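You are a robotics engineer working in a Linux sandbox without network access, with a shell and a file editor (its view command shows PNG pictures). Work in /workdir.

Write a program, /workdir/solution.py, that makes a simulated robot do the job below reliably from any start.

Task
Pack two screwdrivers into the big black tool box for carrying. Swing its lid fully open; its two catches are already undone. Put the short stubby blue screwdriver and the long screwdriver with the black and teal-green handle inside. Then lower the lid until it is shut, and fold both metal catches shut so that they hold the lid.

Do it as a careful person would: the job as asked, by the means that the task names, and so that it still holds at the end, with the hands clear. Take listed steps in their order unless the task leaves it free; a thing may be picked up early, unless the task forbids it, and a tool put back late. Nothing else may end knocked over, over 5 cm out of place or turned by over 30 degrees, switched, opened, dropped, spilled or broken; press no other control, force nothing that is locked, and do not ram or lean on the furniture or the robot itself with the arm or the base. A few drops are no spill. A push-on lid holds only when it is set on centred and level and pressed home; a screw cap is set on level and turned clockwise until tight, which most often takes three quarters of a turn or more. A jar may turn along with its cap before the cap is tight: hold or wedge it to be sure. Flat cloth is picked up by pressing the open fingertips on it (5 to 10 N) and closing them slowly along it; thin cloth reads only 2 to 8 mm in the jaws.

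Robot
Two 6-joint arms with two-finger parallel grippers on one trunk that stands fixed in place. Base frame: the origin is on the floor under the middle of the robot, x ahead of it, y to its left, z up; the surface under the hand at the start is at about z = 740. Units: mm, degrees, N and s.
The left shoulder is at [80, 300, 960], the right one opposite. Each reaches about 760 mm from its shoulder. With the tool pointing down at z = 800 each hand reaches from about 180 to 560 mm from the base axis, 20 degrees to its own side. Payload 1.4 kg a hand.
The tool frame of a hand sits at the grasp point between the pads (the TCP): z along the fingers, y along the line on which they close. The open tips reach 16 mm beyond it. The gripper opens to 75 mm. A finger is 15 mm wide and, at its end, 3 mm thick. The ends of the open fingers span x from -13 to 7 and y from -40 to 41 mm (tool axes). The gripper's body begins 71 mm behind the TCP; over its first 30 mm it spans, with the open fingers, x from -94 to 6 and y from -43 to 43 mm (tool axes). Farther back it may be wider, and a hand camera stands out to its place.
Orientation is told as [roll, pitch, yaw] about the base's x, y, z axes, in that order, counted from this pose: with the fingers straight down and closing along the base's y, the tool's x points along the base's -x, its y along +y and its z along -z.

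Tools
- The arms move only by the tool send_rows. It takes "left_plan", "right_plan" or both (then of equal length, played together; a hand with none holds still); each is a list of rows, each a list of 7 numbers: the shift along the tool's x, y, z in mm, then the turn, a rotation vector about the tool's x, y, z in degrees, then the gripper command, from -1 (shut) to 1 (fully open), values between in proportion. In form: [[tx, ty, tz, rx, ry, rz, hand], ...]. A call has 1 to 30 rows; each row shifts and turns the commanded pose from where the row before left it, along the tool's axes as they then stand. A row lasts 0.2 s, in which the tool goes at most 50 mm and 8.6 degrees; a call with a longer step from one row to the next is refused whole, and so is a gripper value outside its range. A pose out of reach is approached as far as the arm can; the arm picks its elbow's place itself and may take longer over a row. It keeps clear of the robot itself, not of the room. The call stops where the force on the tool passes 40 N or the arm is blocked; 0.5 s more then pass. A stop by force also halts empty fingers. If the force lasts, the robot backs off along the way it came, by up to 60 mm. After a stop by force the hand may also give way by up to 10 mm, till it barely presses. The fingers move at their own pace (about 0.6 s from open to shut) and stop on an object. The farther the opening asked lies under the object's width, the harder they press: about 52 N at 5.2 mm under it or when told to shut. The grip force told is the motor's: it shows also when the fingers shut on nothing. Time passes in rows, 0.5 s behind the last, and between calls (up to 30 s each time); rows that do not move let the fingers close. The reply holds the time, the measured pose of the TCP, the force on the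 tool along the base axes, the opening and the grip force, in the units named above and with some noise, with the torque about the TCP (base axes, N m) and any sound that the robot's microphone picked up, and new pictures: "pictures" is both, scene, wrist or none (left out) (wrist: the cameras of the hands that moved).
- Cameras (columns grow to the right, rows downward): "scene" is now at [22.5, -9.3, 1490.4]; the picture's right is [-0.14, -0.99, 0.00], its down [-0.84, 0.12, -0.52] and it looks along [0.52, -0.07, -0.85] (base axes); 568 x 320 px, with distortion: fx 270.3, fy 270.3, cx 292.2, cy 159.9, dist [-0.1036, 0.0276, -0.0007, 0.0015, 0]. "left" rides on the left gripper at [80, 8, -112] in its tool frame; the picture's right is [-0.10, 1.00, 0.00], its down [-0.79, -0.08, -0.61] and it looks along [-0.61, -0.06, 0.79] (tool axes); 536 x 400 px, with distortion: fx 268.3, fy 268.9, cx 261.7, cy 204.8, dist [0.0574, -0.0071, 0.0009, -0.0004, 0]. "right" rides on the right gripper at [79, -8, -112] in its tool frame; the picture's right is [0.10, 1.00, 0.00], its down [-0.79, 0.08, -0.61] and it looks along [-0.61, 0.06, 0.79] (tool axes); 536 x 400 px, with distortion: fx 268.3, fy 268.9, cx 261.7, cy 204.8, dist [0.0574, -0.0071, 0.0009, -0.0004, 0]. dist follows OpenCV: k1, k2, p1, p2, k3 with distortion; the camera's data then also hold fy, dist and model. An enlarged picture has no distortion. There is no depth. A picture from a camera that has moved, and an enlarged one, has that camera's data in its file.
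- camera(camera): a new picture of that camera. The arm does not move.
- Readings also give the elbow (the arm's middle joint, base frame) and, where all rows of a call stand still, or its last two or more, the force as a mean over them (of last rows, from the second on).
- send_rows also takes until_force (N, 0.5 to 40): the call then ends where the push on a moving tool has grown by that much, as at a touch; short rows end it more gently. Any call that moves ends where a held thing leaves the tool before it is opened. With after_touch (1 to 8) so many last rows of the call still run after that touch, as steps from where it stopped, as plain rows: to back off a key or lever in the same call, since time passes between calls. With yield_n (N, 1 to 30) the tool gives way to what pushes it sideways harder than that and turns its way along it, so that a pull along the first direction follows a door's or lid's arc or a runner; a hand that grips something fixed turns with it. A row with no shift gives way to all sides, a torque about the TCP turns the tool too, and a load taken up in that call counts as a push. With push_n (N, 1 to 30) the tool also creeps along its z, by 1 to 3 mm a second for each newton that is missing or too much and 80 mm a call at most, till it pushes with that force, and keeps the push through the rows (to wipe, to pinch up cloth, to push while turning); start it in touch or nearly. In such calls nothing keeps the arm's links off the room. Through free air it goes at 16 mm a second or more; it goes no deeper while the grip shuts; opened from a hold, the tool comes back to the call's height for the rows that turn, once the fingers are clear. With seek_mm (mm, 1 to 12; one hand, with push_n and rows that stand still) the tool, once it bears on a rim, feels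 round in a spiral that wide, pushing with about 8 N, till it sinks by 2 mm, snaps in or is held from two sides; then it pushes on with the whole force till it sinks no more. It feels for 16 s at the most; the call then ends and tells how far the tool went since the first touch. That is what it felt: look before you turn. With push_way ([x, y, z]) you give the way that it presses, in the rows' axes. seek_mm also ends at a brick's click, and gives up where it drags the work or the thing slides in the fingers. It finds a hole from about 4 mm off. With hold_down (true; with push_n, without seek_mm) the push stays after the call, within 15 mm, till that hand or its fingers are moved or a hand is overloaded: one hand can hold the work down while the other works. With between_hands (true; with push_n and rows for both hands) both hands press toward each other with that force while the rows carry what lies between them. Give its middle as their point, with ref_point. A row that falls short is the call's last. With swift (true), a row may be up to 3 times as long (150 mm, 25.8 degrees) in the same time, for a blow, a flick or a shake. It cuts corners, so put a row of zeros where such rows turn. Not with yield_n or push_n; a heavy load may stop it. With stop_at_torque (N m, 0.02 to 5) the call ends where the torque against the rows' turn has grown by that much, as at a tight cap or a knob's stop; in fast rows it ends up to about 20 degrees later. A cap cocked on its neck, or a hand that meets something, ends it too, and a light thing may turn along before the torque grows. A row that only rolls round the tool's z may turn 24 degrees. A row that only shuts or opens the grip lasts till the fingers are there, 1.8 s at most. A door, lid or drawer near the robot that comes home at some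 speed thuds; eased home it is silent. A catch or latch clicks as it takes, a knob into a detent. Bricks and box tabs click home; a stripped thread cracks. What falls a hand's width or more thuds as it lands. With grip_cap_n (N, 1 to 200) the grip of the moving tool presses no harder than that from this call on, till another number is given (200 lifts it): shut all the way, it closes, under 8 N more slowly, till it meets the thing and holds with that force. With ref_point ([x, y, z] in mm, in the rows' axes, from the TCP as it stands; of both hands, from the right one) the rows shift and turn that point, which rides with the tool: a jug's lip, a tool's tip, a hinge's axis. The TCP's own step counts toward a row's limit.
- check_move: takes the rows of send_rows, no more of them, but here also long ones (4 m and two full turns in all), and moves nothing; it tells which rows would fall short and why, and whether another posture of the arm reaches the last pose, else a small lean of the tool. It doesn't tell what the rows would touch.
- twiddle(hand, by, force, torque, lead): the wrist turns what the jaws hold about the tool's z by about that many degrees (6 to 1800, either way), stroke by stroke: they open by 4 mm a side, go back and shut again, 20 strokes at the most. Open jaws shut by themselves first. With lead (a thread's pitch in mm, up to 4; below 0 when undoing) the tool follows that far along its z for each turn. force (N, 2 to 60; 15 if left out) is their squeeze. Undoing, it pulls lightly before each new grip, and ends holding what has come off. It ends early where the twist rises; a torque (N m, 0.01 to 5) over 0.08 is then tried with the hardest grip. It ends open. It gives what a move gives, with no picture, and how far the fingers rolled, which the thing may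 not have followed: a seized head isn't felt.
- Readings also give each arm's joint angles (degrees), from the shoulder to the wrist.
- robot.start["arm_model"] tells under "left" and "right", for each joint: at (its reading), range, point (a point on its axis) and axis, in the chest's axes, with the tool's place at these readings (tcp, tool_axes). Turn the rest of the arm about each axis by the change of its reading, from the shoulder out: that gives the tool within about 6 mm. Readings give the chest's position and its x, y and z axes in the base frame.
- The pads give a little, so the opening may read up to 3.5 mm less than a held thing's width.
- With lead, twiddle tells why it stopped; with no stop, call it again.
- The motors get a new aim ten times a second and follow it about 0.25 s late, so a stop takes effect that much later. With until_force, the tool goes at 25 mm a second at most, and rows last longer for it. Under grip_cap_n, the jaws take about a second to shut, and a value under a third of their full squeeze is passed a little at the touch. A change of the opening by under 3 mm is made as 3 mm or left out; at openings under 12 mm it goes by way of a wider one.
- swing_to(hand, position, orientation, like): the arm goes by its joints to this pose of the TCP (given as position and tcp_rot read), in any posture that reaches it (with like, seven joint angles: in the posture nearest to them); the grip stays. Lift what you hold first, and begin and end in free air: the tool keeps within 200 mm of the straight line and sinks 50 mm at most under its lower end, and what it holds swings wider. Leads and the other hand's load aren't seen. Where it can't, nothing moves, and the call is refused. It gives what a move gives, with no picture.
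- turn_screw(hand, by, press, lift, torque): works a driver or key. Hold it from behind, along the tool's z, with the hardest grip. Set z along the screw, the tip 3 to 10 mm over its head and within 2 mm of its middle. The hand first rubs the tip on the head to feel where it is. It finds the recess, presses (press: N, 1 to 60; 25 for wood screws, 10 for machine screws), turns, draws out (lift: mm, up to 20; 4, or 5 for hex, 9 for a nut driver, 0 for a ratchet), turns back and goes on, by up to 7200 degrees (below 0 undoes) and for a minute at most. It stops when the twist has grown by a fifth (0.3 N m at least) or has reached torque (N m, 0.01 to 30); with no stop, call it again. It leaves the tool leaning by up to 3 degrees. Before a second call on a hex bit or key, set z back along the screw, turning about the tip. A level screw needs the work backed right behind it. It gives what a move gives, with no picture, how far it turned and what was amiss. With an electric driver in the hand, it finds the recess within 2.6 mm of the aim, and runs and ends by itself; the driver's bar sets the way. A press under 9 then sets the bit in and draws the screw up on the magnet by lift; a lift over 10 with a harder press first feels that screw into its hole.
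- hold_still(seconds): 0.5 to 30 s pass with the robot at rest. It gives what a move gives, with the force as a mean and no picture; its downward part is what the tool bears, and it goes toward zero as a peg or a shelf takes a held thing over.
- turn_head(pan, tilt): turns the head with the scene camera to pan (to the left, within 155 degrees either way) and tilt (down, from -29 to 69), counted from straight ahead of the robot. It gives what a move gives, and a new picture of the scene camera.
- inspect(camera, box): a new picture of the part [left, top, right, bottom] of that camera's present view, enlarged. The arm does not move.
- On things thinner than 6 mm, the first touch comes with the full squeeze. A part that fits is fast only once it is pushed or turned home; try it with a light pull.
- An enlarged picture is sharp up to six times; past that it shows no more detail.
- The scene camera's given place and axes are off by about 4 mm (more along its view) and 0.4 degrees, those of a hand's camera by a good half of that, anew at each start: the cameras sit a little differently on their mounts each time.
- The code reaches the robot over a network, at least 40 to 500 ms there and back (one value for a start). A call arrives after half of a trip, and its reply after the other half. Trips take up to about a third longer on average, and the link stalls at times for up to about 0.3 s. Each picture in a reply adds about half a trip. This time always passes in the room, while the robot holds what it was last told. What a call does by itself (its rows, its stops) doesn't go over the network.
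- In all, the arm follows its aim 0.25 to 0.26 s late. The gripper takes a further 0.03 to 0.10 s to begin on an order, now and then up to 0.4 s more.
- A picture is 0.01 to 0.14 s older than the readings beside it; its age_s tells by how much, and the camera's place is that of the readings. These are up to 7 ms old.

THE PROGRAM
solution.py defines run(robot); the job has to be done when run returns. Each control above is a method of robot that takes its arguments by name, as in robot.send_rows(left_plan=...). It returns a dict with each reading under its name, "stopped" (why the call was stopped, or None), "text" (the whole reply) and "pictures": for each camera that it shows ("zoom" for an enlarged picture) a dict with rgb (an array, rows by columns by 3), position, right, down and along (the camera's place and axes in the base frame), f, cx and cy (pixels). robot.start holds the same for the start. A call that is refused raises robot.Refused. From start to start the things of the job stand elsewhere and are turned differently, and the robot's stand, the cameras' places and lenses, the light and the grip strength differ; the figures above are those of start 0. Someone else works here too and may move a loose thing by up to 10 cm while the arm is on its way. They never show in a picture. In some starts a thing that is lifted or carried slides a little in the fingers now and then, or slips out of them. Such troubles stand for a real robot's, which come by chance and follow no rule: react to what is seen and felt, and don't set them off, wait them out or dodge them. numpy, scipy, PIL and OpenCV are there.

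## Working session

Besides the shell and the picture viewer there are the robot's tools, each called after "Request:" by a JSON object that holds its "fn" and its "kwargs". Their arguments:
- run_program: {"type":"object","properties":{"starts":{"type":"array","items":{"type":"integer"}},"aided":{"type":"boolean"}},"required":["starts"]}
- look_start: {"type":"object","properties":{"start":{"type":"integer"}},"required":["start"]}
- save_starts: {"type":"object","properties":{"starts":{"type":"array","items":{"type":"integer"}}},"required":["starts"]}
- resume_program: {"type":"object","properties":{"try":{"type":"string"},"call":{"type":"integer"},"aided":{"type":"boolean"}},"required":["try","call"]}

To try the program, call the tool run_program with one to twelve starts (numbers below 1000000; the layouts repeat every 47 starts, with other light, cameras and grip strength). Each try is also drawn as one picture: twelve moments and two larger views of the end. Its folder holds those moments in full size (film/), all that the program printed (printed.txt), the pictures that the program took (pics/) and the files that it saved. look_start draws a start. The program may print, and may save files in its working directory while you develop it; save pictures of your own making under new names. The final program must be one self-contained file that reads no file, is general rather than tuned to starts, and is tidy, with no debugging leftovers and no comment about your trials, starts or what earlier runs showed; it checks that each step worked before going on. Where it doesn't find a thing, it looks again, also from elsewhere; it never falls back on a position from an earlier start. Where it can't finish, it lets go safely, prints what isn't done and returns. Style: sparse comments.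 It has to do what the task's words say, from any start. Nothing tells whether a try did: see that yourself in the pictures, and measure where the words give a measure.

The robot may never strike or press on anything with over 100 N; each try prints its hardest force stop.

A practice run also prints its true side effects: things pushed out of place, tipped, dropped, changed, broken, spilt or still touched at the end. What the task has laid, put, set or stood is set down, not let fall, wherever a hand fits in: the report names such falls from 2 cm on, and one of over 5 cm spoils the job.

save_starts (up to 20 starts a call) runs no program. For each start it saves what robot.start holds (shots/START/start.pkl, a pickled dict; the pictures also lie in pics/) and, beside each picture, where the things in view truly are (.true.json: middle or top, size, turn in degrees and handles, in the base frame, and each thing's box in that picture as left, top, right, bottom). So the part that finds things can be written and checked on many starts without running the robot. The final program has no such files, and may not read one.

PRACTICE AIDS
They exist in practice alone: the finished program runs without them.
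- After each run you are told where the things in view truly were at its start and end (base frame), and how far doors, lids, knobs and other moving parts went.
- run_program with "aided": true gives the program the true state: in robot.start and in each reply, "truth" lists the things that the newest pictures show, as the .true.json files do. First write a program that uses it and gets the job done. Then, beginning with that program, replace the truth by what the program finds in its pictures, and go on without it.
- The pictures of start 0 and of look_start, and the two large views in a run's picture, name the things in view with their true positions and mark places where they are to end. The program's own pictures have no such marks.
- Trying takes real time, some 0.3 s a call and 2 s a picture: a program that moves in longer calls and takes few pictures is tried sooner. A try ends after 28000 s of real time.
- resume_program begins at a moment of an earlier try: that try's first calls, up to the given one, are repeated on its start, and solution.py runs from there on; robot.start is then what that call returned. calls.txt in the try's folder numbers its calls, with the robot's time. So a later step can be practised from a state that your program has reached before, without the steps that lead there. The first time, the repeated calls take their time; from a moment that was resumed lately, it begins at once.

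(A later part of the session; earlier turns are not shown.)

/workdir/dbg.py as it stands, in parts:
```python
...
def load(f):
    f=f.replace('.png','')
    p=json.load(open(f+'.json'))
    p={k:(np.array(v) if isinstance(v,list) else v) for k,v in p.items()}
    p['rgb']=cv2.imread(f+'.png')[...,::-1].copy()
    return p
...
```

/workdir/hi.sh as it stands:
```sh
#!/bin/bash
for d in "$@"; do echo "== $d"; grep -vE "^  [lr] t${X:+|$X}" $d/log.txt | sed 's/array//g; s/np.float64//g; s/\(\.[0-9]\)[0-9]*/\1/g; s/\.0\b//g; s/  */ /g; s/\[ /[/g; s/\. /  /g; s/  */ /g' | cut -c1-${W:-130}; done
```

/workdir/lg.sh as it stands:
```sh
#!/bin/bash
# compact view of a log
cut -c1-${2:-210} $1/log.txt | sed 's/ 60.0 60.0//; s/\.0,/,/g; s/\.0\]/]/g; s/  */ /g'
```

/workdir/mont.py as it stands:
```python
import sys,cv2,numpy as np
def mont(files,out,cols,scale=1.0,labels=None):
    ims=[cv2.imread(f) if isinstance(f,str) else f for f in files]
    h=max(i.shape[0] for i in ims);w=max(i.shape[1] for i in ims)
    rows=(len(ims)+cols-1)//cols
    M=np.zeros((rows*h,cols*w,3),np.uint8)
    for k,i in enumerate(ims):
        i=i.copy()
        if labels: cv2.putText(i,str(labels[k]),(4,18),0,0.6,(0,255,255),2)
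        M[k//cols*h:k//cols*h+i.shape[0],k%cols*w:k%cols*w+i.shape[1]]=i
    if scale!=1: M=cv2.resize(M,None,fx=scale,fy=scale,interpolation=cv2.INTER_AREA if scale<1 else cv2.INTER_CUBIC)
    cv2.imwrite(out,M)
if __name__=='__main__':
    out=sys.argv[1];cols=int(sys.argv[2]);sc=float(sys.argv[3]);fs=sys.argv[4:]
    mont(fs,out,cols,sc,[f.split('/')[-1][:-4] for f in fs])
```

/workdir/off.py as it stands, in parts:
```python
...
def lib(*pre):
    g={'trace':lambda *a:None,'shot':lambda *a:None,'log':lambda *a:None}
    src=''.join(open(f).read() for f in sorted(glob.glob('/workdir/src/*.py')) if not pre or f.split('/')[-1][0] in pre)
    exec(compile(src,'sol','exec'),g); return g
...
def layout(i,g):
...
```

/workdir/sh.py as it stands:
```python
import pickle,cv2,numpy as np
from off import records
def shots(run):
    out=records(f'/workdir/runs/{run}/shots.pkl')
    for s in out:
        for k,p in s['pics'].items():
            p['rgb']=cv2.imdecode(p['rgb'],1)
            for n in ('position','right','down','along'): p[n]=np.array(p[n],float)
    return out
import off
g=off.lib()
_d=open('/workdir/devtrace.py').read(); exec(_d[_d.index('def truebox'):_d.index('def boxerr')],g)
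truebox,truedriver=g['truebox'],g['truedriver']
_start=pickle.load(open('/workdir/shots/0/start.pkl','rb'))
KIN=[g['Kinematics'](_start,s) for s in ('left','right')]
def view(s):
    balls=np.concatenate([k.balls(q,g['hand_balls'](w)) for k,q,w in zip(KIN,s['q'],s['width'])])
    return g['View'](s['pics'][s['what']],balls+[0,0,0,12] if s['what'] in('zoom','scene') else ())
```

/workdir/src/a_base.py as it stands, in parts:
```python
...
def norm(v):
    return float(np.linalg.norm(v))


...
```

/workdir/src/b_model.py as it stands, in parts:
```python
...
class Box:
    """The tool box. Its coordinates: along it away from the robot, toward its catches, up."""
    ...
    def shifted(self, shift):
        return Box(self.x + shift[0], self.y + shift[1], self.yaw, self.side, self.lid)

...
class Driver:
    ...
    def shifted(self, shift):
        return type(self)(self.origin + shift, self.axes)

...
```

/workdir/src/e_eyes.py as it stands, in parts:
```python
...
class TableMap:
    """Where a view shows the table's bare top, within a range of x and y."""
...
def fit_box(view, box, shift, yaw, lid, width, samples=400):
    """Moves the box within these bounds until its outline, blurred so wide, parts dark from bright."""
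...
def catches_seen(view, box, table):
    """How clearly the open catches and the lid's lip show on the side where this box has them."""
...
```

```bash
cd /workdir && ./hi.sh runs/049_start123 | head -60; ./lg.sh runs/049_start123 170 | head -40; ls runs/049_start123 runs/049_start123/pics | head -40; cat wm.py off.py
```

```text
== runs/049_start123
bound -396.7
box [590.7 100 740 ] -2.5 22.7 6 -166.7
 fit stub [553.5 -134.7 755 ] 2 68 96 70 23
 fit stub [552 -134.7 755 ] 177.5 68 96 18 16
 fit stub [743.2 -142.9 755 ] 176.9 42 44 15 -11
 fit stub [736.3 -135.6 755 ] -102.1 36 42 59 -10
located stubby screwdriver [553.5 -134.7 755 ] 2 ERR [9.5 5.3 0 ] 2
 fit long [365.3 -228.8 756 ] 4.3 54 77 39 30
 fit long [436.3 -217.4 756 ] -171.2 14 93 30 -12
located long screwdriver [365.3 -228.8 756 ] 4 ERR [9.1 3.1 -0 ] 0.3
 seen box [596.1 109.6] 0.5 0 31 [24, 31, 31, 15, 24, 17] ERR [4.1 9.6] 0.5 0
grip 2.5 [-44.7 46.1 17.4 93.3] 56
 seen box [596 110.3] 0.7 0 40 [40, 40, 40] ERR [4 10.3] 0.7 0
offset [2.3 -0.4 -0.2]
 seen box [579.2 -39.3] -0 92.7 21 [2, 7, 21] ERR [-1.8 8.7] -0.8 92.7
offset [10.5 131.2 -11 ]
 seen box [541.9 -99.5] 5.9 0 20 [5, 6, 20, 9, 10, 12] ERR [0.9 2.5] 0.9 0
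TROUBLE the lid stands at 0 degrees
room 71.4 0 1000 None
 seen box [561.9 -108.2] 8.7 0 25 [21, 25, 25, 12, 13, 13] ERR [21.9 -0.2] 3 0
grip 415 [1.3 31.3 -6.9 45 ] 62
 seen box [547.7 -102.6] 6.6 0 30 [28, 30, 27] ERR [7.7 5.4] 0.9 0
offset [0.2 -3.1 -1.8]
 seen box [552.5 -207.2] 11.1 99.2 10 [4, 4, 10] ERR [13.5 -11.2] 0.8 99.2
bar offsets {np.True_: (10.1)} [-8.6 14.8 -1.3]
 seen box [542.7 -121.3] 12.8 0 27 [14, 27, 27, 9, 12, 13] ERR [16.7 -0.3] 2.6 0
TROUBLE the lid stands at 0 degrees
 seen box [542.9 -121.2] 12.8 0 28 [28, 26, 26, 12, 12, 11] ERR [16.9 -0.2] 2.7 0
grip 486.7 [25.1 38.4 -9 45 ] 62
 seen box [531.7 -116.4] 11.3 0 28 [27, 28, 28] ERR [5.7 4.6] 1.1 0
offset [0.4 -1.7 -1.1]
 seen box [539.9 -217 ] 8.6 82.6 9 [3, 3, 9] ERR [8.9 -5 ] -4.3 82.6
bar offsets {np.True_: (18)} [-15.4 21.3 1.6]
 seen box [528.5 -147.2] 13.2 0 25 [7, 18, 25, 4, 11, 14] ERR [8.5 3.8] 1.2 0
TROUBLE the lid stands at 0 degrees
 seen box [529 -147.3] 13.1 0 26 [26, 24, 24, 12, 11, 16] ERR [9 3.7] 1 0
grip 621.5 [29.5 37.9 -19.3 45 ] 50
 seen box [524.3 -144.2] 12.4 0 28 [26, 28, 28] ERR [4.3 6.8] 0.3 0
offset [1.8 -4.1 -1.5]
 seen box [519.7 -167.7] 8.5 103.1 5 [1, 5, 9] ERR [-6.3 49.3] -5.4 100.7
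bar offsets {np.True_: (25)} [-15.7 35.4 1.7]
TROUBLE the right arm was stopped on its way
 seen box [526.4 -145.3] 16.4 0 25 [16, 25, 25, 8, 11, 13] ERR [18.4 -1.3] 3 0
grip 616.8 [30 45.9 -20 45 ] 50
 seen box [512.2 -137.8] 14.2 0 29 [25, 29, 29] ERR [4.2 6.2] 0.8 0
offset [1.6 -5.6 -5.3]
 seen box [520.1 -150.1] 16.2 0 24 [10, 24, 24, 8, 8, 17] ERR [21.1 5.9] 0.4 0
TROUBLE the lid stands at 0 degrees
 seen box [520.3 -149.9] 16.3 0 26 [26, 24, 23, 10, 8, 17] ERR [21.3 6.1] 0.5 0
grip 636.9 [26.2 40.7 -20 46.4] 50
 seen box [504.4 -149.5] 16.5 0 26 [24, 26, 26] ERR [5.4 6.5] 0.7 0
offset [1.3 -3.6 -1.5]
 seen box [485.3 -248.3] 20.8 83.4 12 [2, 4, 12] ERR [-31.7 -27.3] 7.7 83.2
bar offsets {np.True_: (20.9)} [-16 26 0.8]
TROUBLE the right arm was stopped on its way
 seen box [504.9 -142 ] 15.2 0 24 [18, 24, 24, 8, 11, 18] ERR [7.9 3 ] 1.5 0
grip 589.2 [30 44.3 -20 45 ] 50
TROUBLE the right arm was stopped on its way
 seen box [505.3 -142.7] 15 0 26 [26, 24, 24, 14, 11, 14] ERR [8.3 2.3] 1.4 0
bound -396.7
box [590.7 100. 740. ] -2.5 22.7 6.08502 -166.71358
 fit stub [ 553.5 -134.7 755. ] 2.0 68 96 70 23
 fit stub [ 552. -134.7 755. ] 177.5 68 96 18 16
 fit stub [ 743.2 -142.9 755. ] 176.9 42 44 15 -11
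 fit stub [ 736.3 -135.6 755. ] -102.1 36 42 59 -10
located stubby screwdriver [ 553.5 -134.7 755. ] 2 ERR [9.5 5.3 0. ] 2.0
 fit long [ 365.3 -228.8 756. ] 4.3 54 77 39 30
 fit long [ 436.3 -217.4 756. ] -171.2 14 93 30 -12
located long screwdriver [ 365.3 -228.8 756. ] 4 ERR [ 9.1 3.1 -0. ] 0.3
 seen box [596.1 109.6] 0.5 0.0 31 [24, 31, 31, 15, 24, 17] ERR [4.1 9.6] 0.5 0.0
 l t14.8 p[299 320 951] lag[2 0 0] F[1 0 1] w75.0 box [592, 100] 0.0 -0.0 
grip 2.5 [-44.7 46.1 17.4 93.3] 56.0
 r t17.7 p[ 397 -299 875] lag[0 0 0] F[0 0 1] w55.9 box [592, 100] 0.0 -0.0 scre[ 426 -227 756]94/89 
 r t23.1 p[529 96 972] lag[-1 -1 4] F[-3 -3 -1] w55.9 box [592, 100] 0.0 -0.0 
 seen box [596. 110.3] 0.7 0.0 40 [40, 40, 40] ERR [ 4. 10.3] 0.7 0.0
 r t25.9 p[539 102 945] lag[-3 -1 2] F[-6 -6 -2] w55.9 box [592, 100] 0.0 -0.0 
 r t27.8 p[552 112 926] lag[-2 1 7] F[-10 -9 -2] w55.9 box [592, 100] 0.0 -0.0 
 r t32.3 p[554 109 923] lag[ 0 -1 3] F[3 2 3] w14.3 box [592, 101] 0.0 -0.0 
offset [ 2.3 -0.4 -0.2]
 r t39.1 p[542 55 930] lag[-24 2 -70] F[10 9 -6] w13.6 box [576, 50] 4.0 0.0 
 r t45.8 p[537 -7 933] lag[-18 10 -37] F[ 4 4 -4] w14.0 box [572, -12] 1.0 -0.0 
 r t52.5 p[536 -50 940] lag[-19 14 -25] F[-3 2 5] w14.3 box [570, -44] 2.0 -0.0 
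 r t56.8 p[545 -74 952] lag[-12 7 -8] F[-9 -2 11] w19.8 box [581, -48] 1.0 -0.0 
 seen box [579.2 -39.3] -0.0 92.7 21 [2, 7, 21] ERR [-1.8 8.7] -0.8 92.7
offset [ 10.5 131.2 -11. ]
 r t64.5 p[535 -91 953] lag[-11 8 5] F[-10 -2 14] w32.7 box [572, -68] 0.0 -0.0 
 r t65.4 p[535 -91 953] lag[-11 8 5] F[-9 -2 14] w32.7 box [572, -68] 0.0 -0.0 
 r t66.7 p[534 -90 954] lag[-1 1 1] F[4 1 0] w32.2 box [572, -67] 0.0 -0.0 
 r t68.6 p[533 -86 953] lag[-2 4 0] F[0 2 4] w35.9 box [571, -67] 1.0 -0.0 
 r t70.7 p[ 501 -135 952] lag[-1 13 -1] F[5 7 0] w35.9 box [541, -102] 5.0 -0.0 
 seen box [541.9 -99.5] 5.9 0.0 20 [5, 6, 20, 9, 10, 12] ERR [0.9 2.5] 0.9 0.0
TROUBLE the lid stands at 0 degrees
 r t84.1 p[ 336 -259 939] lag[3 0 1] F[2 1 0] w36.1 box [540, -108] 6.0 -0.0 
 r t86.6 p[ 211 -301 952] lag[3 0 1] F[ 2 -1 2] w36.1 box [540, -108] 6.0 -0.0 
room 71.4 0 1000.0 None
 seen box [ 561.9 -108.2] 8.7 0.0 25 [21, 25, 25, 12, 13, 13] ERR [21.9 -0.2] 3.0 0.0
grip 415.0 [ 1.3 31.3 -6.9 45. ] 62.0
 r t93.0 p[ 211 -301 952] lag[ 3 -1 1] F[1 0 1] w62.1 box [540, -108] 6.0 -0.0 
 r t99.7 p[ 534 -116 979] lag[-2 -2 4] F[-10 -6 -4] w62.1 box [540, -108] 6.0 -0.0 
runs/049_start123:
calls.txt
data.pkl
film
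film.png
log.txt
pics
printed.txt
shots.pkl
solution.py

runs/049_start123/pics:
000_left.json
000_left.png
000_right.json
000_right.png
000_scene.json
000_scene.png
001_right.json
001_right.png
002_scene.json
002_scene.png
003_zoom.json
003_zoom.png
004_zoom.json
004_zoom.png
005_zoom.json
005_zoom.png
006_zoom.json
006_zoom.png
013_zoom.json
013_zoom.png
014_right.json
014_right.png
026_zoom.json
026_zoom.png
034_zoom.json
034_zoom.png
038_zoom.json
038_zoom.png
import sys
from sh import *
from mont import mont
# wm.py run what cols scale idx...
run,what,cols,sc=sys.argv[1],sys.argv[2],int(sys.argv[3]),float(sys.argv[4])
S=[(i,s) for i,s in enumerate(shots(run)) if s['what'] in what.split(',')]
if len(sys.argv)>5: S=[S[int(k)] for k in sys.argv[5:]]
print([i for i,s in S])
mont([list(s['pics'].values())[0]['rgb'][...,::-1].copy() for i,s in S],'m.png',cols,sc,[i for i,s in S])
import pickle,json,numpy as np,glob
def lib(*pre):
    g={'trace':lambda *a:None,'shot':lambda *a:None,'log':lambda *a:None}
    src=''.join(open(f).read() for f in sorted(glob.glob('/workdir/src/*.py')) if not pre or f.split('/')[-1][0] in pre)
    exec(compile(src,'sol','exec'),g); return g
from dbg import truth
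def layout(i,g):
    import os
    if not os.path.exists(f'/workdir/shots/{i}'): i%=47
    T=truth(i); s=pickle.load(open(f'/workdir/shots/{i}/start.pkl','rb'))
    c=np.array(T['tool box']['centre']);a=np.array(T['tool box left catch']['pivot']);b=np.array(T['tool box right catch']['pivot'])
    d=b-a
    if d[0]<0:d=-d
    yaw=np.degrees(np.arctan2(d[1],d[0]));side=1 if (a+b)[1]/2>c[1] else -1
    box=g['Box'](c[0],c[1],yaw,side)
    st=np.array(T['stubby screwdriver']['centre']);lo=np.array(T['screwdriver']['centre'])
    comp=g['Block']('computer',np.array([st[0]-131,st[1]-396,740]),g['turn']([0,0,1],-5.),[-192,-145,0],[192,145,364])
    return s,box,st,lo,comp
def records(path):
    f=open(path,'rb');out=[]
    while True:
        try: out.append(pickle.load(f))
        except EOFError: return out
```

```bash
cd /workdir && python -c "
from off import *
g=lib('a','b')
s,box,st,lo,c=layout(29,g); print(box.x,box.y,box.yaw,box.side)
import cv2
a=cv2.imread('runs/049_start123/pics/003_zoom.png'); b=cv2.imread('runs/049_start123/pics/002_scene.png'); print(a.shape,b.shape)
"; cat q5.py; ls shots | wc -l; ls shots | sort -n | tr '\n' ' '
```

```text
592.0 100.0 0.0 -1
(319, 568, 3) (320, 568, 3)
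import sys,glob
from sh import *
np.set_printoptions(precision=1,suppress=True,linewidth=200)
g['boxerr']=lambda b:''
for run in sys.argv[1:]:
    run=run.split('/')[-1]; E={0:[],1:[]}
    for i,s in enumerate(shots(run)):
        if s['what']!='zoom' or 'tool box left catch' not in s['truth']: continue
        v=view(s); t=truebox(s['truth'])
        px=v.project(t.at([[a*200,b*100,0] for a in(-1,1) for b in (-1,1)]))
        if (px<0).any() or (px>v.rgb.shape[1::-1]).any() or 5<t.lid<90: continue
        e=g['Eyes'](None,None); e.zoom_box=lambda *a:v
        b=e.follow_box(t,(0.0,) if t.lid<5 else (105.,))
        E[int(t.lid>50)].append([i,*(b.origin-t.origin)[:2],b.yaw-t.yaw,b.lid-t.lid] if b else [i,99,99,99,99])
    for k in E:
        if not E[k]: continue
        A=np.array(E[k]); m=np.median(A,0); d=np.abs(A-m)
        print(run,k,len(A),m[1:],'max dev',d.max(0)[1:],'outl',A[(d[:,1:]>[6,5,1.5,3]).any(1)][:3].tolist() and A[(d[:,1:]>[6,5,1.5,3]).any(1)][:3].ravel(),flush=True)
94
0 1 2 3 4 5 6 7 8 9 10 11 12 13 14 15 16 17 18 19 20 21 22 23 24 25 26 27 28 29 30 31 32 33 34 35 36 37 38 39 40 41 42 43 44 45 46 47 48 49 50 51 52 53 54 55 56 57 58 59 60 61 62 63 64 65 66 67 68 69 70 71 72 73 74 75 76 77 78 79 80 81 82 83 84 85 86 87 88 89 90 91 92 93 
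```

View /workdir/runs/049_start123/pics/003_zoom.png

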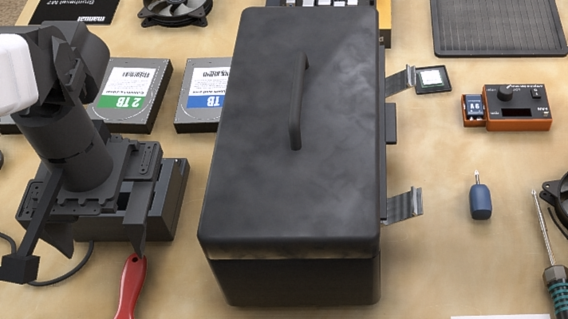

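```bash
cd /workdir && cat sh.py; ls -d runs/*/ | wc -l; for d in runs/*; do [ -f $d/shots.pkl ] && echo -n "${d#runs/} "; done; echo; grep -h "^box " runs/04[0-9]*/log.txt | awk '{print}' | sed 's/\[ */[/' | awk '{printf "%s %s %s | ", $(NF-2), int($(NF-1)), int($NF)}'
```

```text
import pickle,cv2,numpy as np
from off import records
def shots(run):
    out=records(f'/workdir/runs/{run}/shots.pkl')
    for s in out:
        for k,p in s['pics'].items():
            p['rgb']=cv2.imdecode(p['rgb'],1)
            for n in ('position','right','down','along'): p[n]=np.array(p[n],float)
    return out
import off
g=off.lib()
_d=open('/workdir/devtrace.py').read(); exec(_d[_d.index('def truebox'):_d.index('def boxerr')],g)
truebox,truedriver=g['truebox'],g['truedriver']
_start=pickle.load(open('/workdir/shots/0/start.pkl','rb'))
KIN=[g['Kinematics'](_start,s) for s in ('left','right')]
def view(s):
    balls=np.concatenate([k.balls(q,g['hand_balls'](w)) for k,q,w in zip(KIN,s['q'],s['width'])])
    return g['View'](s['pics'][s['what']],balls+[0,0,0,12] if s['what'] in('zoom','scene') else ())
101
013_start0 014_start0 014_start22 014_start4 015_start4 016_start22 016_start4 017_start22 018_start22 019_start10 019_start11 019_start2 019_start23 019_start27 019_start3 019_start39 019_start43 020_start11 021_start10 022_start10 023_start10 023_start11 023_start2 023_start3 024_start10 024_start17 024_start27 024_start3 024_start39 024_start45 025_start10 029_start94 029_start95 029_start96 029_start97 030_start100 030_start101 030_start102 030_start96 030_start98 030_start99 031_start103 031_start104 031_start105 031_start106 031_start107 031_start108 031_start109 031_start110 032_start105 033_start107 034_start105 034_start106 034_start107 034_start109 035_start109 035_start126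 035_start136 035_start144 035_start151 035_start157 036_start157 037_start157 038_start157 039_start157 040_start157 041_start157 042_start157 043_start151 044_start157 045_start111 045_start112 045_start113 045_start114 045_start115 045_start116 046_start115 047_start114 048_start115 048_start117 048_start118 048_start119 048_start121 049_start120 049_start122 049_start123 049_start124 049_start125 049_start127 049_start128 049_start129 
45.8 100 -262 | 32.9 -270 124 | 37.8 114 -369 | 35.2 -252 139 | 31.5 -280 -3 | 25.1 -37 141 | 31.6 -281 4 | 40.9 -351 119 | 40.4 94 -298 | 31.5 -204 102 | 49.0 79 -234 | 38.6 -311 126 | 37.1 -279 145 | 22.7 6 -166 | 38.1 133 -314 | 37.8 97 -293 | 24.2 -171 -79 | 36.9 -159 122 | 47.1 114 -238 | 
```

```bash
cd /workdir && cat > r1.py <<'E'
# cache the first wide + zoom picture of every distinct start
import glob,pickle
from sh import *
out={}
for d in sorted(glob.glob('runs/*/shots.pkl')):
    run=d.split('/')[1]; st=int(run.split('start')[1])
    try: S=shots(run)
    except Exception as e: continue
    i=[k for k,s in enumerate(S) if s['what']=='scene']
    if not i or i[0]>1 or len(S)<i[0]+2 or S[i[0]+1]['what']!='zoom': continue
    a,b=S[i[0]],S[i[0]+1]
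    T=b['truth']
    if 'tool box left catch' not in T or 'tool box right catch' not in T:
        box=off.layout(st%47,g)[1]
    else:
        box=truebox(T)
        if box.lid>3: continue
    if np.linalg.norm(a['p'][0]-[398,300,877])>60: continue
    out[st]=(a,b,(box.x,box.y,box.yaw,box.side))
pickle.dump(out,open('first.pkl','wb')); print(len(out),sorted(out))
E
OMP_NUM_THREADS=1 python r1.py
cat > r2.py <<'E'
import pickle,sys,time
from sh import *
np.set_printoptions(precision=1,suppress=True,linewidth=200)
globals().update({k:g[k] for k in ('fit_box','Box','TableMap','catches_seen')})
D=pickle.load(open('first.pkl','rb'))
for st,(a,b,t) in sorted(D.items()):
    wide,v=view(a),view(b); t=Box(*t)
    box = fit_box(wide, Box(600, 50, 0, 1), 250, 30, 0, 18, 15000)[0]
    box = fit_box(wide, box, 30, 6, 0, 8)[0]
    e0=np.r_[(box.origin-t.origin)[:2],box.yaw-t.yaw]
    old,s0 = fit_box(v, fit_box(v, box, 12, 3, 0, 5)[0], 5, 1, 0, 2.5)
    best,s1=max((fit_box(v, fit_box(v, t.shifted([dx,0]), 14, 2, 0, 4,2000)[0], 4, 1, 0, 2.5) for dx in(-10,10)),key=lambda f:f[1])
    table = TableMap(v, box.origin - 300, box.origin + 300)
    sc=lambda b:[round(100*max(catches_seen(v, Box(b.x,b.y,b.yaw,s).shifted(slip * b.along), table) for slip in (-6, -3, 0, 3))) for s in(t.side,-t.side)]
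    print(st,t.side,'wide',e0,'old',np.r_[(old.origin-t.origin)[:2],old.yaw-t.yaw],round(100*s0),sc(old),'best',np.r_[(best.origin-t.origin)[:2],best.yaw-t.yaw],round(100*s1),sc(best),flush=True)
E
OMP_NUM_THREADS=1 python r2.py | sed 's/  */ /g; s/\[ /[/g'
```

```text
40 [94, 95, 96, 97, 98, 99, 100, 101, 102, 103, 104, 105, 106, 107, 108, 109, 110, 111, 112, 113, 114, 115, 116, 117, 118, 119, 120, 121, 122, 123, 124, 125, 126, 127, 128, 129, 136, 144, 151, 157]
94 -1 wide [3.6 -1.2 -0.2] old [4.9 2. 0.3] 32 [143, -210] best [5.3 2.5 0.3] 38 [144, -206]
95 -1 wide [1.5 -1.9 0.2] old [-5.5 -5.3 0.7] 26 [37, -310] best [-4.9 -3.9 0.7] 33 [55, -295]
96 -1 wide [-3. 11.4 0.4] old [-8.3 8.8 0.9] 31 [99, -133] best [-8. 9.1 1. ] 35 [90, -134]
97 1 wide [2.9 0.3 1.3] old [3.4 -1. 0. ] 35 [119, -209] best [3.2 -1.1 0.1] 35 [119, -214]
98 1 wide [5. -3. 0.2] old [4.4 -3.3 0.2] 45 [18, -264] best [4.3 -3.3 0.2] 45 [28, -264]
99 1 wide [0.6 -1.1 -0.7] old [2.8 -1.2 -0.4] 48 [140, -285] best [2.6 -1.2 -0.4] 48 [141, -285]
100 -1 wide [12.9 -3.5 -0.7] old [15.2 -1.4 -0.3] 31 [123, -224] best [15.8 -0.5 -0.2] 37 [130, -221]
101 1 wide [7.7 3.2 0.4] old [6.1 1.5 0.2] 45 [137, -257] best [5.9 1.5 0.3] 45 [137, -257]
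102 -1 wide [5.8 -3.5 -0.4] old [3.6 -0.8 -0.5] 30 [157, -213] best [3.9 -0.1 -0.4] 35 [155, -206]
103 1 wide [2.9 7.3 0.5] old [4.4 6.5 0.8] 36 [95, -250] best [5.5 6.6 0.7] 35 [85, -260]
104 1 wide [-0.6 -1.9 0.2] old [-3.4 -2.7 0.8] 42 [101, -308] best [-3.6 -2.7 0.8] 42 [101, -308]
105 1 wide [-4.8 5.1 -0.5] old [-5.3 3.7 -0.5] 48 [119, -326] best [-5.3 3.7 -0.5] 48 [120, -326]
106 -1 wide [-11.6 -0.7 0.4] old [-9.9 -0.3 0.4] 30 [65, -311] best [-10.5 -0.2 0.4] 37 [71, -312]
107 1 wide [-5.4 -4.3 -0.5] old [-5.1 -4.9 -0.3] 53 [95, -280] best [-5. -4.9 -0.3] 53 [96, -279]
108 -1 wide [2.4 -1.3 -1.3] old [3.4 -6. -3. ] 29 [-71, -206] best [3.2 3.2 0.2] 42 [122, -354]
109 1 wide [-12. -1.3 0.4] old [-11.3 -1.1 0.4] 35 [98, -265] best [-8. -0.4 0.2] 36 [86, -260]
110 1 wide [4.4 -0.8 -0.3] old [2.6 0.1 0.1] 44 [107, -256] best [2.7 0.1 0.1] 44 [107, -256]
111 1 wide [-5.7 4.6 -0.3] old [-7.3 4.4 0.1] 46 [101, -263] best [-7. 4.4 0.2] 46 [96, -264]
112 -1 wide [-7.2 -3.4 -0. ] old [-9.7 -1.5 0.4] 33 [125, -270] best [-9.8 -1.4 0.4] 40 [126, -270]
113 1 wide [1.1 2. -0.2] old [1.6 3.4 0.2] 38 [114, -369] best [1.5 3.6 0.3] 41 [113, -369]
114 -1 wide [-1.8 -2.8 -0.9] old [-2.9 0.2 -0.5] 35 [139, -252] best [-3.1 0.8 -0.5] 43 [149, -251]
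115 -1 wide [6.3 5. 0.2] old [-1. 3.9 0.7] 32 [5, -282] best [1. 4.7 0.3] 40 [17, -278]
116 -1 wide [0.4 6.2 0.6] old [3.7 8.5 -0.7] 25 [142, -37] best [4.5 12.1 0.4] 27 [144, -133]
117 -1 wide [2.7 -0.9 -0.1] old [2.7 0.2 0.4] 41 [120, -352] best [1.9 1.1 0.4] 44 [129, -361]
118 1 wide [-3.2 1.6 0.4] old [-5.2 -0.2 -0.1] 40 [94, -298] best [-4.9 -0.3 -0.1] 41 [95, -299]
119 -1 wide [-0.1 1.7 -0.3] old [1.8 4.8 0.1] 32 [98, -204] best [1.2 4.7 0.1] 39 [97, -204]
120 -1 wide [-2.9 -4.3 0.1] old [-0. -1. 0.4] 39 [126, -312] best [-1.5 -1.3 0.5] 47 [119, -312]
121 1 wide [1.6 7. 0.4] old [1.9 5.5 0.1] 49 [80, -235] best [1.8 5.5 0.1] 49 [79, -235]
122 -1 wide [1.8 -8.3 -0.6] old [1.5 -5.4 -0.3] 37 [145, -279] best [1.2 -5. -0.3] 45 [154, -276]
123 -1 wide [7.3 5.7 -0.4] old [-1.3 0. -2.5] 23 [-162, 6] best [3.5 10.4 0.5] 34 [144, -99]
124 1 wide [8.7 5.2 0.4] old [8.5 1.9 -0.1] 38 [133, -314] best [9.1 1.8 -0. ] 38 [129, -316]
125 1 wide [6.7 1.3 0.4] old [8.4 -2.1 0.3] 38 [98, -294] best [8.8 -2.1 0.3] 38 [96, -287]
126 1 wide [5.4 -5.7 0.5] old [3.6 -6.8 0.4] 38 [110, -296] best [3.8 -6.7 0.4] 38 [109, -297]
127 -1 wide [5.6 -3.1 0.4] old [-0.4 -6.4 -0. ] 24 [-80, -171] best [8. 0.3 0.2] 32 [128, -338]
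128 -1 wide [-8.1 -3.7 -0.1] old [-6.4 -1.1 0.3] 37 [123, -160] best [-6.4 -1.3 0.2] 43 [122, -160]
129 1 wide [-6. 1.9 0.7] old [-0.5 1.5 0.6] 47 [115, -239] best [-0.6 1.5 0.6] 47 [115, -239]
136 1 wide [3.4 -6.3 0.5] old [6.1 -6.6 -0.2] 40 [23, -321] best [6. -6.6 -0.2] 40 [25, -321]
144 1 wide [-5.1 3. 0.7] old [-5.1 0.9 -0.1] 37 [83, -223] best [-5.1 0.9 -0.1] 37 [82, -222]
151 1 wide [1.1 -1.7 0.1] old [-1.1 -2.5 0.9] 42 [112, -308] best [-1.2 -2.4 1. ] 42 [112, -303]
157 1 wide [-1. -1.7 0. ] old [-3.6 -0.8 0.1] 44 [113, -259] best [-3.6 -0.8 0.1] 44 [117, -259]
```

```bash
cd /workdir && grep -n "pinch" runs/049_start129/log.txt; n=$(grep -n "^pinch" runs/049_start129/log.txt | head -1 | cut -d: -f1); ./lg.sh runs/049_start129 190 | tail -n +$((n-4)) | sed 's/stub\[[^]]*\][^ ]*//; s/scre\[[^]]*\][^ ]*//'
```

```text
151:pinch 0 0.0 [ 37.8   0.2  -0.  -10. ] 0.0 [  53.9   -1.1   -1.  -110.7]
169:pinch 1 1.5 [ 39.7  37.6  -1.3 -10.8] 1.3 [ 56.2  40.9   1.9 107.2]
206:pinch 1 0.7 [ 38.6  26.3  -1.1 -10. ] 1.6 [57. 41.  2. 91.]
215:pinch 1 0.3 [ 38.3  17.8   0.2 -10.3] 1.6 [59.2 42.2  4.3 89.1]
 r t354.0 p[540 69 930] lag[-1 1 0] F[3 2 1] w36.0 box [587, 68] -180.0 -0.0 
 r t356.0 p[512 44 983] lag[ 2 4 -4] F[6 4 1] w36.0 box [587, 68] -180.0 -0.0 
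 seen box [583.4 70.2] 1.1 0.0 43 [33, 43, 43, 16, 24, 24] ERR [-3.6 2.2] 0.6 0.0
 seen box [582.7 69.7] 1.0 0.0 45 [45, 43, 43] ERR [-4.3 1.7] 0.4 0.0
pinch 0 0.0 [ 37.8 0.2 -0. -10. ] 0.0 [ 53.9 -1.1 -1. -110.7]
 r t362.1 p[512 43 983] lag[ 1 3 -4] F[3 3 1] w0.0 box [587, 68] -180.0 -0.0 
 r t366.4 p[480 -78 851] lag[0 3 3] F[-2 0 3] w0.0 box [587, 68] -180.0 -0.0 
 r t367.4 p[483 -80 854] lag[-1 3 1] F[-2 1 0] w0.0 box [587, 68] -180.0 -0.0 
 l t369.4 p[297 320 950] lag[-1 0 0] F[-1 0 0] w0.0 box [587, 68] -180.0 -0.0 
 l t375.3 p[465 253 844] lag[-2 0 3] F[-4 -1 0] w0.0 box [587, 68] -180.0 -0.0 
 seen box [583.4 69.3] 0.8 0.0 50 [50, 48, 48] ERR [-3.6 1.3] 0.3 0.0
 r t378.8 p[482 -43 840] lag[ 2 -2 7] F[-2 -3 1] w0.0 box [587, 68] -180.0 -0.0  
 l t383.2 p[469 218 901] lag[-1 -1 -8] F[-6 -2 -3] w0.0 box [587, 68] -180.0 -0.0 60.0 4.2 
 l t384.7 p[469 193 921] lag[ 0 3 -8] F[ 1 0 -2] w0.0 box [587, 68] -180.0 -0.0 60.0 4.2 
 l t386.7 p[469 193 923] lag[-1 3 -6] F[ 0 1 -1] w74.8 box [587, 68] -180.0 -0.0 60.0 4.2 
 l t389.3 p[469 178 881] lag[ 3 3 13] F[-4 1 2] w74.8 box [587, 68] -180.0 -0.0 60.0 4.2 
 l t392.6 p[467 167 896] lag[ -1 -10 16] F[0 0 1] w23.6 box [587, 69] -180.0 -0.0 60.0 0.0 stopped in row 7 (left hand): the held thing left the tool; the commanded pose is now the mea
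 r t392.6 p[480 -42 834] lag[-2 1 -5] F[ 1 -2 0] w0.0 box [587, 69] -180.0 -0.0 60.0 0.0  stopped in row 7 (left hand): the held thing left the tool; the comman
squeeze 95 0 13.6 1
 l t394.0 p[467 190 916] lag[-2 -5 -7] F[-2 -1 -2] w23.6 box [587, 69] -180.0 -0.0 60.0 0.0 
 r t395.6 p[485 -76 855] lag[ 0 4 -8] F[ 0 0 -2] w0.0 box [587, 69] -180.0 -0.0 60.0 0.0 
 seen box [584.1 70. ] 0.7 0.0 48 [48, 47, 47] ERR [-2.9 1. ] 0.4 0.0
pinch 1 1.5 [ 39.7 37.6 -1.3 -10.8] 1.3 [ 56.2 40.9 1.9 107.2]
 r t400.1 p[485 -76 855] lag[ 1 4 -7] F[ 1 0 -1] w0.0 box [587, 69] -180.0 -0.0 60.0 0.0 
 r t403.9 p[690 -74 860] lag[-1 6 9] F[-7 -2 1] w0.0 box [587, 69] -180.0 -0.0 60.0 0.0 
 r t404.9 p[688 -77 851] lag[-1 7 -3] F[ 5 1 -2] w0.0 box [587, 69] -180.0 -0.0 60.0 0.0 
 l t406.7 p[468 190 916] lag[-2 -4 -7] F[ 3 0 -1] w0.0 box [587, 69] -180.0 -0.0 60.0 0.0 
 l t411.1 p[679 255 845] lag[ 4 -3 8] F[-2 0 2] w0.0 box [587, 69] -180.0 -0.0 60.0 0.0 
 l t412.1 p[677 258 841] lag[ 3 -5 -2] F[13 2 -1] w0.0 box [587, 69] -180.0 -0.0 60.0 0.0 
 seen box [584.8 70.6] 0.7 0.0 49 [49, 47, 47] ERR [-2.2 1.6] 0.4 0.0
 r t415.5 p[691 -40 844] lag[ 3 -3 10] F[-7 -2 2] w0.0 box [587, 69] -180.0 -0.0 60.0 0.0  
 l t419.9 p[679 220 899] lag[ 0 -4 -13] F[ 1 0 -2] w0.0 box [587, 69] -180.0 -0.0 58.6 0.0 
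 l t421.3 p[679 195 918] lag[ 1 -2 -12] F[ 2 0 -2] w0.0 box [587, 69] -180.0 -0.0 58.7 0.0 
 l t423.4 p[679 195 921] lag[ 1 -1 -10] F[4 0 0] w75.2 box [587, 69] -180.0 -0.0 58.7 0.0 
 l t426.0 p[678 181 875] lag[ 2 0 11] F[-1 0 2] w75.2 box [587, 69] -180.0 -0.0 58.7 0.0 
 l t430.4 p[668 164 874] lag[-10 -17 -2] F[ 0 -1 -3] w61.2 box [586, 71] -179.0 0.3 58.8 -0.0 
 r t430.4 p[692 -37 847] lag[1 3 4] F[ 1 -1 -1] w0.0 box [586, 71] -179.0 0.3 58.8 -0.0  
squeeze 95 0 11.9 1
 l t432.2 p[656 173 894] lag[-23 -28 -35] F[14 -4 -6] w55.6 box [579, 78] -175.0 0.3 58.8 -0.0 
 l t434.1 p[650 179 894] lag[-20 -21 -31] F[12 -1 -4] w55.2 box [576, 83] -174.0 0.3 58.9 -0.0 
 l t435.9 p[664 196 906] lag[ -6 -5 -19] F[ 2 0 -2] w75.2 box [577, 84] -175.0 -0.0 60.0 0.0 
 l t436.9 p[673 199 934] lag[-2 -3 -6] F[ 2 0 -1] w75.2 box [577, 84] -175.0 -0.0 60.0 0.0 
 l t438.1 p[671 197 931] lag[ 0 -1 9] F[-13 -1 -1] w75.2 box [577, 84] -175.0 -0.0 60.0 0.0 
 l t440.9 p[669 180 873] lag[ 1 0 10] F[-3 1 2] w75.2 box [577, 84] -175.0 -0.0 60.0 0.0 
 l t444.9 p[667 174 877] lag[-2 -6 4] F[-1 0 -1] w61.6 box [577, 80] -175.0 0.3 60.0 -0.0 
 r t444.9 p[690 -30 852] lag[-2 7 4] F[-5 -1 0] w0.0 box [577, 80] -175.0 0.3 60.0 -0.0  
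squeeze 125 0 15.9 1
 l t446.8 p[655 186 894] lag[-17 -15 -36] F[ 2 -2 -7] w55.6 box [568, 86] -171.0 0.3 60.0 -0.0 
 l t448.6 p[662 184 898] lag[-24 -16 -18] F[-7 0 -2] w54.0 box [572, 85] -172.0 0.3 60.0 -0.0 
 l t450.4 p[682 196 904] lag[ -4 -4 -12] F[ 1 0 -1] w75.2 box [573, 85] -174.0 -0.0 59.5 0.0 
 l t451.4 p[686 198 921] lag[ -2 -3 -14] F[ 1 -1 -1] w75.2 box [573, 85] -174.0 -0.0 59.5 0.0 
 l t454.1 p[686 182 875] lag[ 2 1 11] F[0 0 2] w75.2 box [573, 85] -174.0 -0.0 59.5 0.0 
 l t458.0 p[687 180 878] lag[ 1 -1 4] F[ 0 2 -1] w61.6 box [573, 83] -174.0 0.3 59.6 -0.0 
 r t458.0 p[686 -23 852] lag[-4 6 1] F[ 5 1 -2] w0.0 box [573, 83] -174.0 0.3 59.6 -0.0  
squeeze 145 0 17.8 1
 l t459.7 p[676 190 900] lag[-11 -11 -17] F[15 0 -1] w54.4 box [564, 86] -170.0 0.3 59.6 -0.0 
 r t461.6 p[685 -76 851] lag[-2 4 -7] F[-3 0 -2] w0.0 box [564, 86] -170.0 0.3 59.6 -0.0 
TROUBLE the catch does not click
 seen box [570.5 77.6] 10.1 0.0 25 [6, 22, 25] ERR [ 6.5 -8.4] 0.2 -0.3
pinch 1 0.7 [ 38.6 26.3 -1.1 -10. ] 1.6 [57. 41. 2. 91.]
 r t465.4 p[685 -76 851] lag[-2 3 -6] F[ 0 0 -1] w0.0 box [564, 87] -170.0 0.3 59.7 -0.0 
 r t468.5 p[681 -51 860] lag[-2 5 12] F[-9 -1 2] w0.0 box [564, 87] -170.0 0.3 59.7 -0.0 
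 r t469.6 p[684 -52 857] lag[-1 6 12] F[-7 -1 2] w0.0 box [564, 87] -170.0 0.3 59.7 -0.0 
 r t470.6 p[679 -54 852] lag[-1 4 -4] F[15 4 -4] w0.0 box [564, 87] -170.0 0.3 59.8 -0.0 
 l t472.2 p[675 190 899] lag[-11 -12 -18] F[ 6 -1 -2] w54.4 box [564, 87] -170.0 0.3 59.8 -0.0 
 l t475.7 p[650 261 870] lag[ 17 -20 35] F[1 0 0] w0.0 box [548, 105] -165.0 -0.0 60.0 0.0 stopped in row 10 (left hand): the held thing left the tool; the commanded pose is now the me
TROUBLE the left hand lost its hold
 seen box [548.4 107.8] 15.0 0.0 43 [3, 29, 43] ERR [0.4 2.8] 0.3 0.0
pinch 1 0.3 [ 38.3 17.8 0.2 -10.3] 1.6 [59.2 42.2 4.3 89.1]
 r t479.7 p[678 -53 850] lag[-1 5 -6] F[0 0 0] w0.0 box [548, 105] -165.0 -0.0 60.0 0.0 
 r t481.1 p[668 -7 854] lag[1 5 4] F[-10 -4 2] w0.0 box [548, 105] -165.0 -0.0 60.0 0.0 
 r t482.1 p[667 -12 848] lag[-2 7 -6] F[-3 0 0] w0.0 box [548, 105] -165.0 -0.0 60.0 0.0 
 r t483.1 p[667 -14 848] lag[ -4 7 -15] F[ 8 3 -3] w0.0 box [548, 105] -165.0 -0.0 60.0 0.0 
 l t484.8 p[650 262 870] lag[0 0 0] F[ 0 0 -1] w0.0 box [548, 105] -165.0 -0.0 60.0 0.0 
 l t488.7 p[596 315 844] lag[0 1 7] F[0 1 2] w0.0 box [548, 105] -165.0 -0.0 60.0 0.0 
 seen box [548.9 107.8] 15.0 0.0 44 [44, 41, 41] ERR [0.9 2.8] 0.3 0.0
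 r t491.8 p[661 22 836] lag[ 3 -3 2] F[-10 -3 1] w0.0 box [548, 106] -165.0 -0.0 60.0 0.0  
 l t496.3 p[593 282 903] lag[ -1 0 -10] F[5 0 0] w0.0 box [548, 106] -165.0 -0.0 24.5 0.0 
 l t497.7 p[600 256 918] lag[-1 2 -8] F[-1 -1 0] w0.0 box [548, 106] -165.0 -0.0 24.5 0.0 
 l t499.8 p[600 256 921] lag[-1 2 -5] F[4 1 0] w75.2 box [548, 106] -165.0 -0.0 24.5 0.0 
 l t502.4 p[604 242 876] lag[2 3 9] F[-2 1 2] w75.2 box [548, 106] -165.0 -0.0 24.6 0.0 
 l t506.3 p[607 235 892] lag[ 3 -6 16] F[3 1 3] w23.6 box [548, 109] -165.0 -0.0 4.2 0.0 stopped in row 13 (left hand): the held thing left the tool; the commanded pose is now the measu
 r t506.3 p[664 26 835] lag[ 2 4 -1] F[0 0 0] w0.0 box [548, 109] -165.0 -0.0 4.2 0.0  stopped in row 13 (left hand): the held thing left the tool; the commande
squeeze 95 0 13.6 1
 l t507.9 p[597 256 914] lag[ -4 -3 -17] F[ 1 -1 -2] w23.6 box [548, 109] -165.0 -0.0 4.2 0.0 
 l t508.9 p[589 253 911] lag[ -3 1 -16] F[6 2 1] w23.6 box [548, 109] -165.0 -0.0 4.2 0.0 
 l t511.8 p[588 253 911] lag[ -3 1 -16] F[-1 0 1] w75.2 box [548, 109] -165.0 -0.0 4.3 0.0 
 l t512.8 p[589 254 917] lag[ -6 2 -22] F[-4 -1 -3] w75.2 box [548, 109] -165.0 -0.0 4.3 0.0 
 l t513.9 p[590 252 921] lag[ -6 1 -20] F[ 0 0 -2] w75.2 box [548, 109] -165.0 -0.0 4.3 0.0 
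 l t516.7 p[594 242 876] lag[0 5 9] F[4 4 4] w75.2 box [548, 109] -165.0 -0.0 4.3 0.0 
 l t520.1 p[590 220 876] lag[ -5 -22 0] F[-6 -4 -4] w61.2 box [546, 113] -164.0 0.2 4.3 0.0 
 r t520.1 p[660 27 831] lag[-3 1 -5] F[-3 0 0] w0.0 box [546, 113] -164.0 0.2 4.3 0.0  
squeeze 125 0 17.9 1
 l t521.8 p[590 242 895] lag[ -4 -14 -35] F[-1 1 0] w23.6 box [546, 114] -164.0 -0.0 4.3 0.0 stopped in row 4 (left hand): the held thing left the tool; the commanded pose is now the 
 l t523.0 p[592 252 920] lag[ -1 -5 -10] F[ 0 -1 -2] w23.6 box [546, 114] -164.0 -0.0 4.3 0.0 
 l t524.3 p[607 256 924] lag[-1 -3 5] F[-7 -2 -1] w23.6 box [546, 114] -164.0 -0.0 4.3 0.0 
 l t526.1 p[607 256 923] lag[-1 -3 4] F[-3 -1 0] w74.8 box [546, 114] -164.0 -0.0 4.3 0.0 
 l t528.7 p[611 243 876] lag[ 1 3 10] F[-1 1 1] w74.8 box [546, 114] -164.0 -0.0 4.3 0.0 
 l t531.6 p[613 234 891] lag[ 2 -9 15] F[0 3 2] w24.8 box [546, 115] -163.0 -0.0 0.0 0.0 stopped in row 7 (left hand): the force on the tool passed its limit at 40 N (the readings are f
 r t531.6 p[654 34 814] lag[ -7 7 -17] F[-5 -4 1] w0.0 box [546, 115] -163.0 -0.0 0.0 0.0  stopped in row 7 (left hand): the force on the tool passed its limi
squeeze 145 0 20.7 2
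 l t533.2 p[604 252 913] lag[-4 -9 -6] F[-1 -1 -2] w23.6 box [546, 115] -163.0 -0.0 0.0 0.0 
 r t535.3 p[663 -10 854] lag[ -7 6 -10] F[-2 -1 -1] w0.0 box [546, 115] -163.0 -0.0 0.0 0.0 
 l t541.8 p[298 319 950] lag[ 3 -1 0] F[3 0 1] w23.6 box [546, 115] -163.0 -0.0 0.0 0.0 
 r t548.6 p[ 375 -190 959] lag[ 7 -8 1] F[4 1 1] w0.0 box [546, 115] -163.0 -0.0 0.0 0.0 
 r t550.8 p[ 289 -246 950] lag[ 9 -10 0] F[2 2 1] w0.0 box [546, 115] -163.0 -0.0 0.0 0.0 
 r t551.8 p[ 285 -249 951] lag[ 9 -12 1] F[2 0 2] w0.0 box [546, 115] -163.0 -0.0 0.0 0.0 
 r t552.9 p[ 286 -248 947] lag[ 5 -13 4] F[-1 0 1] w0.0 box [546, 115] -163.0 -0.0 0.0 0.0 
 seen box [545.4 117.1] 16.8 0.0 43 [16, 43, 43] ERR [-0.6 2.1] 0.2 0.0
drift [-16.3 20.4 0. ]
```

```bash
cd /workdir && OMP_NUM_THREADS=1 python wm.py 049_start129 left 3 0.75 | tail -1
```

```text
[38, 39, 42, 43, 44, 45, 49, 50, 51, 52]
```

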